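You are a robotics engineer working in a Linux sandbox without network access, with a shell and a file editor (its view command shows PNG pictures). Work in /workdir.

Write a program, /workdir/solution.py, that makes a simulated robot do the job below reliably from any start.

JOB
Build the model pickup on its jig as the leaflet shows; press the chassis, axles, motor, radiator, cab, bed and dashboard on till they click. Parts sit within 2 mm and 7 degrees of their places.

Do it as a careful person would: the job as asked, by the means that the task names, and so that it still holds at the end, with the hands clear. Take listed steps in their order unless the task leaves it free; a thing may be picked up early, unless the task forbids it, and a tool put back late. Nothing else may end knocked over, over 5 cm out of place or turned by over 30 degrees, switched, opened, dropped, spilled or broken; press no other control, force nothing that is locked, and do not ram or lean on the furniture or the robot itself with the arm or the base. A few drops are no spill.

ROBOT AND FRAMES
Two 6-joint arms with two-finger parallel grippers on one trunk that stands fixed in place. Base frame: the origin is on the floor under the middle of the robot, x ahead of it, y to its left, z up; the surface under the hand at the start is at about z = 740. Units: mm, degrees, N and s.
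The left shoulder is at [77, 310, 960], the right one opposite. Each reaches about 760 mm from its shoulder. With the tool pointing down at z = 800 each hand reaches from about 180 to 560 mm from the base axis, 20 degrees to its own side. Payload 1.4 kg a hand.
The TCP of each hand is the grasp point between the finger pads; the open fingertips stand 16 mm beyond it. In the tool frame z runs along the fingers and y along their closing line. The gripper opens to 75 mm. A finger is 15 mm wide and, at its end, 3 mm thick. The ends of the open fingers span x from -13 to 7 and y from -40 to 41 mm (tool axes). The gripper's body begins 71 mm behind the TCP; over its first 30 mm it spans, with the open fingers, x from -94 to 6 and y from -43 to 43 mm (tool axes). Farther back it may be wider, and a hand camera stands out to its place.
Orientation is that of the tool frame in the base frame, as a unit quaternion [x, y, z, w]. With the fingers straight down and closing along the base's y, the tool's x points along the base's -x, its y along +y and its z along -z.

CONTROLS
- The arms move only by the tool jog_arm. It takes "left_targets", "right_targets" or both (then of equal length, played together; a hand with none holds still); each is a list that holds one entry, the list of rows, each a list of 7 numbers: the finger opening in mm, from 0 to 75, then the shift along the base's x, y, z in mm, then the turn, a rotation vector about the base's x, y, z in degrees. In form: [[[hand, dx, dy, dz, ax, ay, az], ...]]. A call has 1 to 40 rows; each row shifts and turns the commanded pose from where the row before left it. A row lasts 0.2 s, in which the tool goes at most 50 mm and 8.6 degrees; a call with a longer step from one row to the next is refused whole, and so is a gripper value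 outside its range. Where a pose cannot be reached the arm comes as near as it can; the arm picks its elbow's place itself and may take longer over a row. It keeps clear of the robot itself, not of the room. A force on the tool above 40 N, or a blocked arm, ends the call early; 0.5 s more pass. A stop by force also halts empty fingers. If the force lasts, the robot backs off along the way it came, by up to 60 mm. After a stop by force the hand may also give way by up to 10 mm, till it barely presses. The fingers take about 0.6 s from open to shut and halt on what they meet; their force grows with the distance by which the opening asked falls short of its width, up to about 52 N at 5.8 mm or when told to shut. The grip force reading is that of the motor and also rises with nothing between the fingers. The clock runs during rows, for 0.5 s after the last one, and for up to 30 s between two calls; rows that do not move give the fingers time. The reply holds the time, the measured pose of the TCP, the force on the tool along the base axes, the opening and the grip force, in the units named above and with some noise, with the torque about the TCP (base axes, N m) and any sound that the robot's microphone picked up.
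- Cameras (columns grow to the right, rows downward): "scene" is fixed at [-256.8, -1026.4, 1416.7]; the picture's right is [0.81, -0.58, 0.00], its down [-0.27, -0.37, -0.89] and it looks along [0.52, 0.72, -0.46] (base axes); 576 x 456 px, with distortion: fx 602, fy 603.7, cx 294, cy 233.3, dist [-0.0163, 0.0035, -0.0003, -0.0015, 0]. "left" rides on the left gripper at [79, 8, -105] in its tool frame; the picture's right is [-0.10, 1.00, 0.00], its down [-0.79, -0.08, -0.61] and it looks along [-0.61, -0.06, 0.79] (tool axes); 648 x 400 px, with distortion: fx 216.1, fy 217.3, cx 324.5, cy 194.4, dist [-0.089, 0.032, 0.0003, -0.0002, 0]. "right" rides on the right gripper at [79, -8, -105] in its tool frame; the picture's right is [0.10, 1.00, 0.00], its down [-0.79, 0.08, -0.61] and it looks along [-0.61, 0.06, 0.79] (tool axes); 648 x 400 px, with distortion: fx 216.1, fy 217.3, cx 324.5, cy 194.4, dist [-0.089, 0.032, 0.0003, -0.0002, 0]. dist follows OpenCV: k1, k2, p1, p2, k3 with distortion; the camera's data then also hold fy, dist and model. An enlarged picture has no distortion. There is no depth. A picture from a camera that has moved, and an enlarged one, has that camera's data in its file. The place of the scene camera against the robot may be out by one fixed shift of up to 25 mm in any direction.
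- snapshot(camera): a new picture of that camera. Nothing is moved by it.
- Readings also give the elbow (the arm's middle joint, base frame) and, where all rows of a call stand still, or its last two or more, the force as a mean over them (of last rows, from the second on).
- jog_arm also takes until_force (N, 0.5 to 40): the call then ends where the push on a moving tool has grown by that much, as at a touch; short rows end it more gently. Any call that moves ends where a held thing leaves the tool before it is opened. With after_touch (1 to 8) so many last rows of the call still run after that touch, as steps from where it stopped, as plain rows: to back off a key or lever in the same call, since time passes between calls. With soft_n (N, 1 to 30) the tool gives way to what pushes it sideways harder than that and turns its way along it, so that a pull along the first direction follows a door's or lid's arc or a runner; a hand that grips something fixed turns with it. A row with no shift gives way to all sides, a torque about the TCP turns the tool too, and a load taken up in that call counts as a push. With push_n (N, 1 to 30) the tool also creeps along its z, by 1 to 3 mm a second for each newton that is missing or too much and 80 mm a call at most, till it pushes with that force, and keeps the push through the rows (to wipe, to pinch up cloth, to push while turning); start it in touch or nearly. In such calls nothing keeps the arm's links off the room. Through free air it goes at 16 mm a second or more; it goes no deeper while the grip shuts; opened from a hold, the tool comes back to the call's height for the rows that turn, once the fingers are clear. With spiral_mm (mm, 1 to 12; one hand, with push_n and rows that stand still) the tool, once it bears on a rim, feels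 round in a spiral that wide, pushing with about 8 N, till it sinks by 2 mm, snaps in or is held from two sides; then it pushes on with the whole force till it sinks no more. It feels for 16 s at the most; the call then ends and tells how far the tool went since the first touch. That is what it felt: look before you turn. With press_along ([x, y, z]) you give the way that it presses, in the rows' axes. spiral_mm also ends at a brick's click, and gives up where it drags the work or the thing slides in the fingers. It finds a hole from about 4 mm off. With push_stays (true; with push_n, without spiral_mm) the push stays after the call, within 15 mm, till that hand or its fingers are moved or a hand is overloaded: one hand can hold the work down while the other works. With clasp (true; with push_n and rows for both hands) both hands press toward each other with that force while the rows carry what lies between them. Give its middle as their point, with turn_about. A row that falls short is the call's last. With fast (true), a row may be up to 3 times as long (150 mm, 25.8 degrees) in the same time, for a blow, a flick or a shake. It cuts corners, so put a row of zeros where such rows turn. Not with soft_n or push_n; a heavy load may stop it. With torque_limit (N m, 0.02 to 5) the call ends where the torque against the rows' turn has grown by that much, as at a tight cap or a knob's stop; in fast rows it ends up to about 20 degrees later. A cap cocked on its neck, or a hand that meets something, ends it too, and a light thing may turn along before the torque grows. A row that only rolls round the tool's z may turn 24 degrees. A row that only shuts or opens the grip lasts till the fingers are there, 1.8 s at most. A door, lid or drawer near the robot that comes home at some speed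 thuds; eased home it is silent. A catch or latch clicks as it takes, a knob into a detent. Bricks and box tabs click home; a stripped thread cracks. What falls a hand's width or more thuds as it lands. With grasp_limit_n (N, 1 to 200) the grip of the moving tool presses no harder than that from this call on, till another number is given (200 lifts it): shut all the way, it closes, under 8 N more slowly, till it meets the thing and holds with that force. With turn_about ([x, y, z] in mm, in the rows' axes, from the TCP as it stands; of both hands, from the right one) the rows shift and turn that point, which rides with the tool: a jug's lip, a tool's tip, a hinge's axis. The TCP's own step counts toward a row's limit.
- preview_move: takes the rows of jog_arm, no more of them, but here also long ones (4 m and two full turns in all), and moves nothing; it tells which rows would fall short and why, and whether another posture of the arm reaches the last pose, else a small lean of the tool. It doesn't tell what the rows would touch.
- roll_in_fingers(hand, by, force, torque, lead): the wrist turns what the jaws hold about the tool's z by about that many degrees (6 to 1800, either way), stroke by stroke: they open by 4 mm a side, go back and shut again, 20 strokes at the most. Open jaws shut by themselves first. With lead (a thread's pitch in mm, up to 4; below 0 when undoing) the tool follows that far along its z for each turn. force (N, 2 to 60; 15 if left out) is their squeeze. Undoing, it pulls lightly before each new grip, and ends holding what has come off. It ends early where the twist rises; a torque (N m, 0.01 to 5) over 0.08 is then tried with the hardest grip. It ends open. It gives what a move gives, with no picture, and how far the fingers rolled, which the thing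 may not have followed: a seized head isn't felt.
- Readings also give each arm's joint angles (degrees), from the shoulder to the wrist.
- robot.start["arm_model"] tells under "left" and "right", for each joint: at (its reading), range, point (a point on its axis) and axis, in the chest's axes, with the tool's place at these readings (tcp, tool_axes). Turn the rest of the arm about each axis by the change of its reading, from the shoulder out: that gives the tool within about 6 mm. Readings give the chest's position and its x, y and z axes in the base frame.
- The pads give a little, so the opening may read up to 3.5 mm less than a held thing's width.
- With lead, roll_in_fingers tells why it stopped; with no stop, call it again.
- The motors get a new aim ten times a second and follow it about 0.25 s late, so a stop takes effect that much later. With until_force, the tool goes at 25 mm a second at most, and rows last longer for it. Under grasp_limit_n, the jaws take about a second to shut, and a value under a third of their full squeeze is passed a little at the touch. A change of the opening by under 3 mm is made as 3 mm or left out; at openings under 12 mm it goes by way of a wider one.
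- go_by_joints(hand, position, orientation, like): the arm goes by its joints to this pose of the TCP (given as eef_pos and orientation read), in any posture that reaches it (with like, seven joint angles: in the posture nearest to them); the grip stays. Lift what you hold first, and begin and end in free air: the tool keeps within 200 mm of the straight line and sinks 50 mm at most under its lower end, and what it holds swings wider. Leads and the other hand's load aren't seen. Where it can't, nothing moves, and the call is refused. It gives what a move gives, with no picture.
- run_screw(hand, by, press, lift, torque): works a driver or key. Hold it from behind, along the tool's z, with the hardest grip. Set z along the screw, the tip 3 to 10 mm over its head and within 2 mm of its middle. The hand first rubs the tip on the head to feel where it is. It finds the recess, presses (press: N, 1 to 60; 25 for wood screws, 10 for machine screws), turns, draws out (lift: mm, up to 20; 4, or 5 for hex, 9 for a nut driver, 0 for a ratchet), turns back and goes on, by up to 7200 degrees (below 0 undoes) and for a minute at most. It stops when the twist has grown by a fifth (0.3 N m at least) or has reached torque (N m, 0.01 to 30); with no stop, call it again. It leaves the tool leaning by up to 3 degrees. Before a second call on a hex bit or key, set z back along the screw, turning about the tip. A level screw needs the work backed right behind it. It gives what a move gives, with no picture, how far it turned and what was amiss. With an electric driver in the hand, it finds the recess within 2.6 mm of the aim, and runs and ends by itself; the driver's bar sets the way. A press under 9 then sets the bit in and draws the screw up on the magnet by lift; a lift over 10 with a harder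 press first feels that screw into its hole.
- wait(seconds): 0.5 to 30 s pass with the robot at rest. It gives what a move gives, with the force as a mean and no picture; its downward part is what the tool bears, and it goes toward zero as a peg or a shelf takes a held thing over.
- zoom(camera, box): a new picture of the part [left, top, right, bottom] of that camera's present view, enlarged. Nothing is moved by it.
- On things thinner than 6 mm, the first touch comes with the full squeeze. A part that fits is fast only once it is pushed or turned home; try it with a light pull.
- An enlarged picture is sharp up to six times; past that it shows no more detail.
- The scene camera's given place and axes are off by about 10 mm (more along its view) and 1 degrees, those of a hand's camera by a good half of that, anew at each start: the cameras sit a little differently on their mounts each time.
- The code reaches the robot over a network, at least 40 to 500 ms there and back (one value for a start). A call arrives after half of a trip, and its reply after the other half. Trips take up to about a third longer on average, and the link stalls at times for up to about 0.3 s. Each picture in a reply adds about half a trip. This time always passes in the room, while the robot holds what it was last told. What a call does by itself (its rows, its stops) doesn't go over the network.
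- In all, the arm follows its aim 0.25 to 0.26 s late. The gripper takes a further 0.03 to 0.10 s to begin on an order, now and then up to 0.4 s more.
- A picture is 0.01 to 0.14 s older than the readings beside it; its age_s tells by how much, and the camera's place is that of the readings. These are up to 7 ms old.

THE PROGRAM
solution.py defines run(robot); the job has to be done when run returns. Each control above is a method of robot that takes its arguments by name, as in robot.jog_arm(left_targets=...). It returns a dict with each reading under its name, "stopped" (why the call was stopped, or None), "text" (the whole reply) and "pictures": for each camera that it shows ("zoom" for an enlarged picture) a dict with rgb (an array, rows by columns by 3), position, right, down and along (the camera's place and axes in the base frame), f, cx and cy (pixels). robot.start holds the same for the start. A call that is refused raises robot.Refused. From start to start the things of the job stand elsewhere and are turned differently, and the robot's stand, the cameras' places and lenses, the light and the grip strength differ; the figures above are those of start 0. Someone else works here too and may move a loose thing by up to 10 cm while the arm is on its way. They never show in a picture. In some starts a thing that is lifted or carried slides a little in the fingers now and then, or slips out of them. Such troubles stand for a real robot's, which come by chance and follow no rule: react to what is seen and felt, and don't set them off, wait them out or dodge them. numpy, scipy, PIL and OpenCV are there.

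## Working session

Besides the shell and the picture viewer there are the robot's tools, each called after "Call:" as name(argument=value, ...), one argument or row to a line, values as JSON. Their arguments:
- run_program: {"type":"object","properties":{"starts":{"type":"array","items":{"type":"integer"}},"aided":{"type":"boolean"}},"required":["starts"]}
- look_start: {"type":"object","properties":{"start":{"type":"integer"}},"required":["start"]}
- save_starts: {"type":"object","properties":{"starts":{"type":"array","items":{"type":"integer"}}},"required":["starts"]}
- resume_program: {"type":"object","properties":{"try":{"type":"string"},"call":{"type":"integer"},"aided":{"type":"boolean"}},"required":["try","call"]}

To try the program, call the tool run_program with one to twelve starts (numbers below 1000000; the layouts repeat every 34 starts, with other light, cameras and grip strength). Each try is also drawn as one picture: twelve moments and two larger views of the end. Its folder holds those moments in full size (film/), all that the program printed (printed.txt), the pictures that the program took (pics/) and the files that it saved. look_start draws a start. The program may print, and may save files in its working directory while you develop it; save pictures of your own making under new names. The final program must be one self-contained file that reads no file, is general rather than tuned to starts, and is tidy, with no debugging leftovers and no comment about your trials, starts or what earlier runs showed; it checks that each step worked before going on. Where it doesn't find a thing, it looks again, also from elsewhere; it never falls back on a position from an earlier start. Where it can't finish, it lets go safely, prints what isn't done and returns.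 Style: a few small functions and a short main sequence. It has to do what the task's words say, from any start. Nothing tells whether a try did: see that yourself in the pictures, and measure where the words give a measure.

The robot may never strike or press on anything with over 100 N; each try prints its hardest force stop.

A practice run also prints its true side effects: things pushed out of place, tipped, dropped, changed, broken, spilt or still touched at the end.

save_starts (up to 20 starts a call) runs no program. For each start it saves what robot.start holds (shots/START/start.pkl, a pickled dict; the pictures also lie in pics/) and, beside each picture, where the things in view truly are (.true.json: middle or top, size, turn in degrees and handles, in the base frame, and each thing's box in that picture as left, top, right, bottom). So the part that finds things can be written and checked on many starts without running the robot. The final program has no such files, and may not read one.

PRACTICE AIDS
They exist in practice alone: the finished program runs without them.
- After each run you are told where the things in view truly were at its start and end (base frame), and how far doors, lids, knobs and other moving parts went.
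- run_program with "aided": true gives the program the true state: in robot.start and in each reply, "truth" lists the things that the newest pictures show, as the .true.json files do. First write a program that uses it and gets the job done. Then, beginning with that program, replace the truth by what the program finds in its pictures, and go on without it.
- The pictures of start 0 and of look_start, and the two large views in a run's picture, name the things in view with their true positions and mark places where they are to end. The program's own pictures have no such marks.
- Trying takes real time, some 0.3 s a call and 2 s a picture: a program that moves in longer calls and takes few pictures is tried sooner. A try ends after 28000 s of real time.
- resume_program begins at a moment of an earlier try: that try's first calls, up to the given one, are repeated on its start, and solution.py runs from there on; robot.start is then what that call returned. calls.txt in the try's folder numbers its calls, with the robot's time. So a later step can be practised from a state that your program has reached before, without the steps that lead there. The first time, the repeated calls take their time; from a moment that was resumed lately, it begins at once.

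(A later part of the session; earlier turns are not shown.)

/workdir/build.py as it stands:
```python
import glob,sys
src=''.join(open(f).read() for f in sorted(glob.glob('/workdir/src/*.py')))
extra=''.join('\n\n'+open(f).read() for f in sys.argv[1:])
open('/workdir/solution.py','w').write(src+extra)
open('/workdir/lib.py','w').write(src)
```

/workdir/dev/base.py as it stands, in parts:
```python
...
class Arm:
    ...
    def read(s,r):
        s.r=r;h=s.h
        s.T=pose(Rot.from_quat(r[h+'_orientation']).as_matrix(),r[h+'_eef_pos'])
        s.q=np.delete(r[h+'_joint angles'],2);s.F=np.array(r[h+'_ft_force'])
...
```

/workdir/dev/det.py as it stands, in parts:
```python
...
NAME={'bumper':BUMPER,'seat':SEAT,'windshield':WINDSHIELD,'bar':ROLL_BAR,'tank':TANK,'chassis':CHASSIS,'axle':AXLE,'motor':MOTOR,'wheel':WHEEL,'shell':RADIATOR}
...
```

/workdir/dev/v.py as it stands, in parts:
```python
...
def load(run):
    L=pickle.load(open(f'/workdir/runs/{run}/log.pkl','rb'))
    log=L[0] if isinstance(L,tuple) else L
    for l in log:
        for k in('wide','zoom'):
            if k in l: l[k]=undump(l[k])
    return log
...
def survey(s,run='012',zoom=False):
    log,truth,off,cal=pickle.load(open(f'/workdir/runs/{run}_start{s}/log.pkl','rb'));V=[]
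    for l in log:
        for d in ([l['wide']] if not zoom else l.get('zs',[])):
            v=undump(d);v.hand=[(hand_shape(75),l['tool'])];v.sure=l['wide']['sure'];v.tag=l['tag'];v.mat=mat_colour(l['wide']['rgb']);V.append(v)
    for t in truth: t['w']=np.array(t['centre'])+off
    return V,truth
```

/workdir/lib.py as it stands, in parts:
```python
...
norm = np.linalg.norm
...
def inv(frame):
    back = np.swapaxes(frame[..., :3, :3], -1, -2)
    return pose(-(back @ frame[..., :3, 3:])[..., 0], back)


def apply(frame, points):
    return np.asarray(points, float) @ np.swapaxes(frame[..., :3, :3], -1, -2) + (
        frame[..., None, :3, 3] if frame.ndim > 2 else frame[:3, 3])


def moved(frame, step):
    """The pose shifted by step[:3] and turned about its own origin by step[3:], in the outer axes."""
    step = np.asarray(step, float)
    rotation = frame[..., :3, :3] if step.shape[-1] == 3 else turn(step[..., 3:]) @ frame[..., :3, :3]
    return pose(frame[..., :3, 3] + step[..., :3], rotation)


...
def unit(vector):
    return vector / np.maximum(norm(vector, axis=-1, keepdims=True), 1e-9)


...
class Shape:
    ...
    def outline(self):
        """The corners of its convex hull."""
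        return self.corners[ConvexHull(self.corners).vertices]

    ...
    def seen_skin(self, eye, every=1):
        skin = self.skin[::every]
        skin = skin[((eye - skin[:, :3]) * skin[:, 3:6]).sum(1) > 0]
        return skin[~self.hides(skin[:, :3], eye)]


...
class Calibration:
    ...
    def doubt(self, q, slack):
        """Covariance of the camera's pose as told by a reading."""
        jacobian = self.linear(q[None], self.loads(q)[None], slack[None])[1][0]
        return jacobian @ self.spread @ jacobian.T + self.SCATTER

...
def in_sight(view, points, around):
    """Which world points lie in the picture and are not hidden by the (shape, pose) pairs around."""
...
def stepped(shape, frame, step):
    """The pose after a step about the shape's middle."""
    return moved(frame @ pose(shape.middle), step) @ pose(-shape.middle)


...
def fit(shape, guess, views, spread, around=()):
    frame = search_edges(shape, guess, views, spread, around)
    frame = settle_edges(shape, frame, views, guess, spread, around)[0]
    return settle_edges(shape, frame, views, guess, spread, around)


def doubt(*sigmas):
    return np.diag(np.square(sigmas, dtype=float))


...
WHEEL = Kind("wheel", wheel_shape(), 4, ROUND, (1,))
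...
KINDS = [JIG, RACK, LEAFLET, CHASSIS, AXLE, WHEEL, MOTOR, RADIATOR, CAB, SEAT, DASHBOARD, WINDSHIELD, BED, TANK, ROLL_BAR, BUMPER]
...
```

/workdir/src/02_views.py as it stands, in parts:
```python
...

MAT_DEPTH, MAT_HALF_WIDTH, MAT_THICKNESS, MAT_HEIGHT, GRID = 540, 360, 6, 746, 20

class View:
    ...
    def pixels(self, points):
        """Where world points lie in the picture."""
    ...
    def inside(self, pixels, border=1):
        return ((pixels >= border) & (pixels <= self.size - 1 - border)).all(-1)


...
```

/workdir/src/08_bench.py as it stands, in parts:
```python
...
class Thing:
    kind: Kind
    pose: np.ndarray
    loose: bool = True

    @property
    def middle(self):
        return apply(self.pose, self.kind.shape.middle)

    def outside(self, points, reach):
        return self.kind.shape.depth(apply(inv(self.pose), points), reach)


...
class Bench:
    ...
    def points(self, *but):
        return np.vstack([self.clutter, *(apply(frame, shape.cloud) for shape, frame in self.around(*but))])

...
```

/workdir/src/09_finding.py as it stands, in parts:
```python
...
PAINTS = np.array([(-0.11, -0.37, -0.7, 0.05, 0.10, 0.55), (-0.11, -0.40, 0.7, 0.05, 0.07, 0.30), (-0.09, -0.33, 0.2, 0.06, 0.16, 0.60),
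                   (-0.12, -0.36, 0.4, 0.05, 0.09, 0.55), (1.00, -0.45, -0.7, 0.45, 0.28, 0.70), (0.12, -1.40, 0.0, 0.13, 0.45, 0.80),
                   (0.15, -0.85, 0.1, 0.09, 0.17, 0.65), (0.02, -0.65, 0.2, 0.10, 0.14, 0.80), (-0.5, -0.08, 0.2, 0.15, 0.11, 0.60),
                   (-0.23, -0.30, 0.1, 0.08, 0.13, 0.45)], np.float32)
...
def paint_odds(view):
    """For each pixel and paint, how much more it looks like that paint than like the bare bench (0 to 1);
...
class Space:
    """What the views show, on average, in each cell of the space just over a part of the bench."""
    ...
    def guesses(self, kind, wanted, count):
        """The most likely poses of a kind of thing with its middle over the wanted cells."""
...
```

View /workdir/m.png

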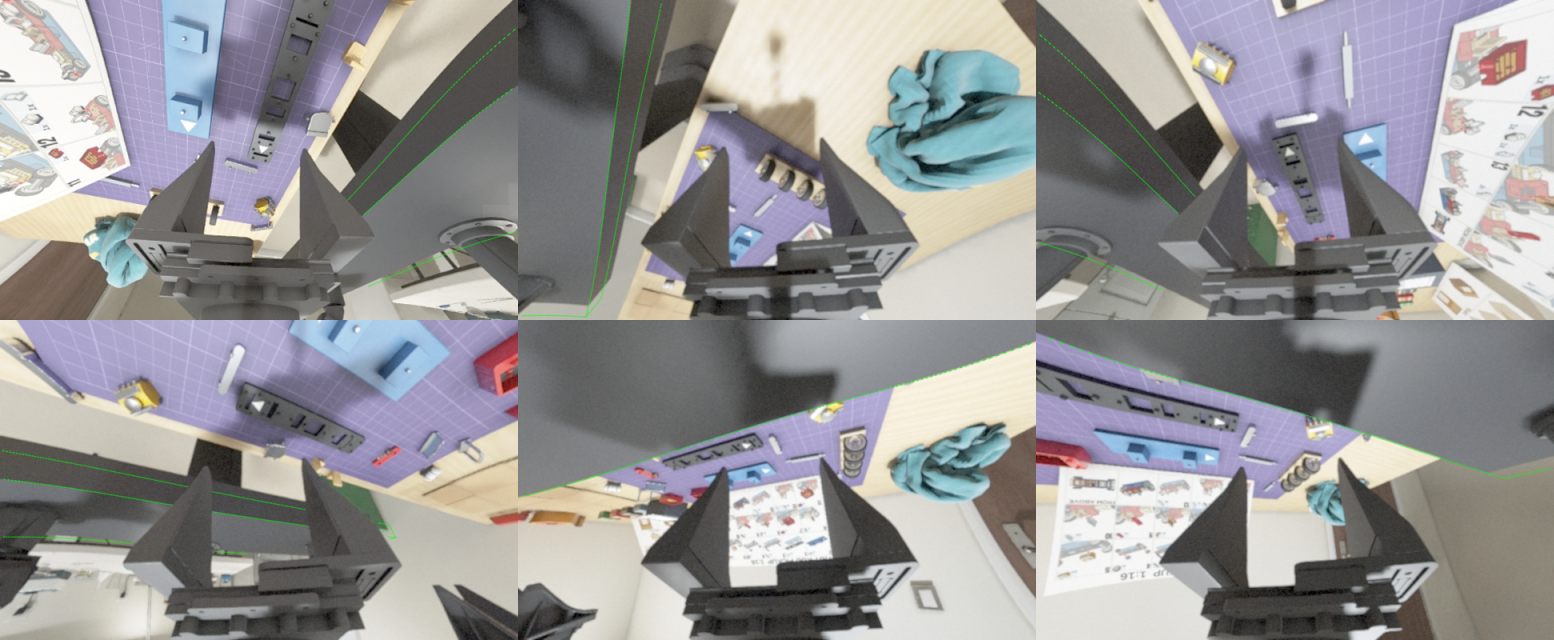

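```bash
cd /workdir
cat >> src/09_finding.py <<'E'


def best_views(views, points, count):
    """The views that together show the points best: sharply, wholly and from different sides."""
    middle = points.mean(0)
    ways = np.array([view.camera[:3, 3] - middle for view in views])
    worth = np.array([view.focal[0] * view.inside(view.pixels(points)).mean() ** 3 for view in views]) / norm(ways, axis=1)
    worth = np.sqrt(worth) * np.clip(unit(ways)[:, 2] - 0.2, 0.01, 0.5)
    checked, chosen = np.zeros(len(views), bool), []
    while len(chosen) < count and worth.max() > 0.02:
        k = worth.argmax()
        if checked[k]:
            chosen.append(views[k])
            worth *= 1 - np.exp(12 * (unit(ways) @ unit(ways[k]) - 1))
        else:
            worth[k] *= in_sight(views[k], points, ()).mean() ** 3
            checked[k] = True
    return chosen


def paint_support(shape, frame, views, around):
    """How well the pictures' colours agree with those of the shape, from 0 to 1."""
    total = np.array([0, 1e-6])
    for view in views:
        eye = apply(inv(frame), view.camera[:3, 3])
        skin = shape.seen_skin(eye, len(shape.skin) // 400 + 1)
        skin = skin[in_sight(view, apply(frame, skin[:, :3]), around)]
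        column, row = np.rint(view.pixels(apply(frame, skin[:, :3]))).astype(int).T
        weight = (skin[:, 3:6] * unit(eye - skin[:, :3])).sum(1)
        total += weight @ paint_odds(view)[row, column, skin[:, 7].astype(int)] / 255, weight.sum()
    return total[0] / total[1]


def ways_to_lie(shape, frame):
    """A pose, and the same tipped over the mat's rim or the table's edge if it is near them; each with its doubt."""
    middle, found = apply(frame, shape.middle), []
    corners = apply(frame, shape.outline)
    for outward, rim, height in ((-X, 0, 0), (Y, MAT_HALF_WIDTH, 0), (-Y, MAT_HALF_WIDTH, 0), (-X, TABLE_RIM, -MAT_THICKNESS)):
        beyond = corners @ outward - rim
        if beyond.min() < 4 and middle @ outward - rim > -6:
            for tilt in (0, 11, 22):
                tipped = stepped(shape, frame, np.r_[0, 0, 0, tilt * np.cross(Z, outward)])
                lowest = (apply(tipped, shape.outline)[:, 2].min() + MAT_THICKNESS) if tilt and not height else 0
                found.append((moved(tipped, -lowest * Z), doubt(2.5, 2.5, 2.5, 5, 5, 6)))
    return found or [(frame, doubt(1.5, 1.5, 2 if shape is WHEEL.shape else 0.6, 1, 1, min(5, 200 / shape.radius)))]


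def examine(kind, guess, views, around):
    """The thing that fits the views best near a guess, with the quality of its fit."""
    shape, fits = kind.shape, []
    views = best_views(views, apply(guess, shape.outline[::len(shape.outline) // 12 + 1]), 4)
    for start, spread in ways_to_lie(shape, guess) if views else ():
        frame, spread, support = fit(shape, start, views, spread, around)
        fits.append(Thing(kind, frame, spread, support + 0.3 * (paint_support(shape, frame, views, around) - 0.6)))
    return max(fits, key=lambda thing: thing.quality, default=Thing(kind, guess))
E
python - <<'E'
s=open('/workdir/src/08_bench.py').read()
s=s.replace('''    pose: np.ndarray
    loose: bool = True''','''    pose: np.ndarray
    spread: np.ndarray = None
    quality: float = 0.0
    loose: bool = True''')
open('/workdir/src/08_bench.py','w').write(s)
s=open('/workdir/src/02_views.py').read()
s=s.replace("MAT_DEPTH, MAT_HALF_WIDTH, MAT_THICKNESS, MAT_HEIGHT, GRID = 540, 360, 6, 746, 20","MAT_DEPTH, MAT_HALF_WIDTH, MAT_THICKNESS, MAT_HEIGHT, GRID, TABLE_RIM = 540, 360, 6, 746, 20, 28")
open('/workdir/src/02_views.py','w').write(s)
E
python build.py; cd dev; cat > det2.py <<'E'
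from det import *
def views_of(s):
    V,T=survey(s);V=V+survey(s,zoom=True)[0];off=pickle.load(open(f'/workdir/runs/012_start{s}/log.pkl','rb'))[2]
    return [v for v in V if v.sure and v.camera[0,3]-off[0]>150],T
if __name__=='__main__':
  for s in map(int,sys.argv[1:]):
    V,T=views_of(s);t=time.time();S=Space(V,(-50,-440),(420,420));t1=time.time();out=[]
    want=S.seen&(cv2.erode(S.cells[1:5,len(PAINTS)].min(0),np.ones((3,3)))<150)&(S.places[...,0]>-40)&~((S.places[...,0]>328)&(abs(S.places[...,1])<215))
    for k in KINDS:
        G=S.guesses(k,want if k.grips else S.seen,k.count+4 if k.grips else 1);tr=[t['w'] for t in T if NAME[t['name'].split()[-1]] is k];o=[]
        for sc,F in G:
            th=examine(k,F,V,());d=min([norm(th.middle-w) for w in tr],default=99)
            o.append(('*' if d<6 else '')+'%d/%d'%(sc*100,th.quality*100)+('' if d<6 else '(%d,%d)'%tuple(th.middle[:2])))
        out.append(k.name+' '+' '.join(o))
    print(s,'%.1f %.1f'%(t1-t,time.time()-t1),'\n  '.join(out),flush=True)
E
export OMP_NUM_THREADS=1 OPENBLAS_NUM_THREADS=1; (python det2.py 0 4 > a.txt 2>&1 & python det2.py 7 8 > b.txt 2>&1; wait); cat a.txt b.txt
```

```text
0 9.0 12.9 jig 96/74(215,0)
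  rack 75/61(215,299)
  leaflet 94/0(412,30)
  chassis *84/73 *68/77 57/47(84,-18) 55/38(84,-48) 49/51(85,-22)
  axle *100/75 *96/74 *95/74 *94/72 *90/73 *89/71
  wheel *73/60 *67/68 *66/62 *57/63 51/38(9,20) 42/19(314,-436) 42/35(182,-341) 41/30(96,117)
  motor *68/58 60/26(282,-325) 48/23(282,-326) 48/21(287,-198) 46/12(329,-432)
  radiator *65/58 *63/63 60/45(179,-345) 57/45(90,-106) 53/41(86,-104)
  cab 79/74(281,-184) 78/70(281,-185) 67/48(278,-202) 67/56(277,-203) 64/40(272,-325)
  seat 63/26(263,-326) *63/61 62/25(282,-320) 61/31(292,-342) 59/38(286,-331) 59/6(-4,114)
  dashboard 90/76(90,-206) 75/51(91,-206) 57/40(274,-311) 57/39(272,-359) 56/37(245,-334)
  windshield *80/66 62/36(87,-111) 60/43(369,272) 60/46(201,197) 60/45(199,184)
  bed 88/71(273,-332) 68/50(280,-191) 55/47(272,-332) 55/44(278,-202) 54/31(272,302)
  tank *61/67 52/45(92,87) 49/26(320,-435) *45/53 43/24(29,257)
  roll bar *77/67 61/43(378,268) 60/46(365,269) 59/45(104,147) 59/38(121,145)
  bumper *89/69 82/63(377,272) 76/55(196,191) 76/64(201,191) *76/67 75/54(362,273)
4 9.7 11.9 jig 99/76(215,0)
  rack 75/65(215,299)
  leaflet 102/0(412,32)
  chassis *86/76 *69/78 60/45(85,-18) 56/41(85,-48) 51/45(85,42)
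  axle *101/78 *96/80 *94/78 *93/79 *89/77 *87/72
  wheel *77/66 *70/63 *70/71 *63/71 53/38(79,183) 40/27(73,155) 40/29(264,-211) 40/38(180,-382)
  motor *64/58 48/24(260,-235) 46/20(254,-229) *44/25 *42/31
  radiator *80/68 *74/59 56/52(37,148) 56/45(89,-107) 55/36(161,-182)
  cab 80/71(267,-235) 76/75(267,-236) 69/44(258,-219) 65/58(259,-221) 62/40(84,-268)
  seat *76/69 69/24(82,-264) 69/16(384,-358) 68/29(97,-271) 68/16(370,-359) *63/63
  dashboard 72/71(5,-97) 71/65(-3,-94) 56/9(312,-447) 52/37(112,-283) 51/34(66,-259)
  windshield *88/72 63/51(40,146) 61/42(80,-109) 60/41(240,172) 59/42(262,173)
  bed 82/72(89,-270) 73/45(264,-230) 56/48(88,-271) 52/39(260,-223) 52/42(264,-233)
  tank *64/65 53/45(92,86) 53/44(84,99) 53/48(78,88) 47/35(84,-79)
  roll bar *70/59 61/50(23,147) 59/52(44,147) 58/42(243,175) 56/38(266,174)
  bumper *84/68 75/61(34,143) 75/71(34,148) 75/65(255,171) *73/55 72/76(34,149)
7 9.8 13.2 jig 95/68(215,0)
  rack 79/59(215,300)
  leaflet 101/0(412,30)
  chassis *84/71 *66/72 56/41(85,-24) 55/35(85,-49) 49/33(85,63)
  axle *99/77 *97/75 *93/77 *93/72 *92/75 *92/71
  wheel *72/73 *70/72 *69/62 *65/62 52/37(96,168) 43/35(127,-303) 41/29(2,-324) 41/36(85,-103)
  motor *60/53 55/28(233,-362) 50/9(347,-262) 46/5(374,-443) 46/5(342,-444)
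  radiator *73/60 *66/55 58/39(237,233) 54/48(80,-106) 53/36(251,237)
  cab 81/70(333,-265) 73/73(332,-265) 66/47(350,-264) 63/51(333,-265) 60/30(337,-277)
  seat *72/73 69/6(213,-425) 65/15(386,-358) 65/15(372,-358) 64/33(160,39) *62/63
  dashboard 78/66(120,-185) 67/44(120,-186) 58/9(288,-442) 56/11(312,-446) 52/11(331,-450)
  windshield *70/68 65/46(210,161) 64/45(224,159) 61/39(86,-110) 60/37(232,234)
  bed 66/40(331,-267) 59/66(226,-370) 58/16(259,-417) 54/19(236,-420) 54/30(272,303)
  tank *63/70 53/32(87,104) 52/33(77,82) 46/33(286,307) 46/33(286,295)
  roll bar *78/63 62/44(243,236) 59/37(268,242) 58/41(207,162) 57/46(228,160)
  bumper 80/65(217,162) 79/64(217,157) 79/61(254,240) 78/71(219,163) *74/65 73/54(255,235)
8 8.8 10.8 jig 102/78(215,0)
  rack 81/57(208,300)
  leaflet 96/0(412,38)
  chassis *87/74 *71/75 58/47(85,-14) 57/45(85,-30) 56/42(85,-49)
  axle *108/79 *102/77 *100/75 *98/80 *94/80 *92/77
  wheel *76/74 *75/70 *72/63 *68/73 49/8(306,-431) 48/39(339,-302) 47/40(28,173) 46/34(180,-168)
  motor *66/66 51/8(322,-441) 51/10(300,-438) 48/6(358,-439) 47/29(179,-174)
  radiator *75/75 *73/65 65/44(342,-304) 55/50(79,-105) 55/49(292,98)
  cab 87/70(172,-165) 72/79(171,-165) 70/51(187,-175) 65/47(101,-281) 64/57(187,-175)
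  seat 82/23(100,-285) *70/67 67/35(118,-278) 61/21(323,-381) 57/25(314,-40) *57/69
  dashboard 91/74(55,-173) 76/55(54,-172) 58/41(82,-283) 56/42(129,-276) 56/40(82,-289)
  windshield 67/49(295,104) 66/51(294,91) *64/67 59/46(88,-107) 59/10(311,-424)
  bed 85/72(107,-279) 71/55(173,-166) 57/61(108,-278) 55/29(274,298) 48/32(158,297)
  tank *69/63 53/35(90,87) *52/39 51/9(311,-430) 49/5(307,-430)
  roll bar *80/58 65/46(294,87) 63/53(295,108) 57/12(309,-437) 56/41(237,192)
  bumper 82/72(296,98) 81/72(292,98) 80/64(297,97) 75/70(228,199) 75/74(297,97) *75/70
```

```bash
cd /workdir && ls && wc -l src/*.py dev/*.py
```

```text
backup
build.py
close0.pkl
dev
lib.py
m.png
m2.png
mont.py
pics
runs
shots
solution.py
src
start0
   125 src/01_geometry.py
   170 src/02_views.py
   184 src/03_shapes.py
   113 src/04_parts.py
   209 src/05_arm.py
   104 src/06_fitting.py
    56 src/07_kinds.py
   120 src/08_bench.py
   189 src/09_finding.py
     6 dev/an1.py
     7 dev/an2.py
    32 dev/an3.py
    94 dev/base.py
    18 dev/calclose.py
    56 dev/calfit.py
    25 dev/cam.py
    38 dev/common.py
    17 dev/det.py
    15 dev/det2.py
    16 dev/fitall.py
    70 dev/grid.py
    15 dev/hand.py
    20 dev/sets.py
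     6 dev/show.py
    45 dev/tune.py
    57 dev/v.py
    28 dev/x1.py
    46 dev/x2.py
    22 dev/x3.py
    19 dev/x4.py
  1922 total
```

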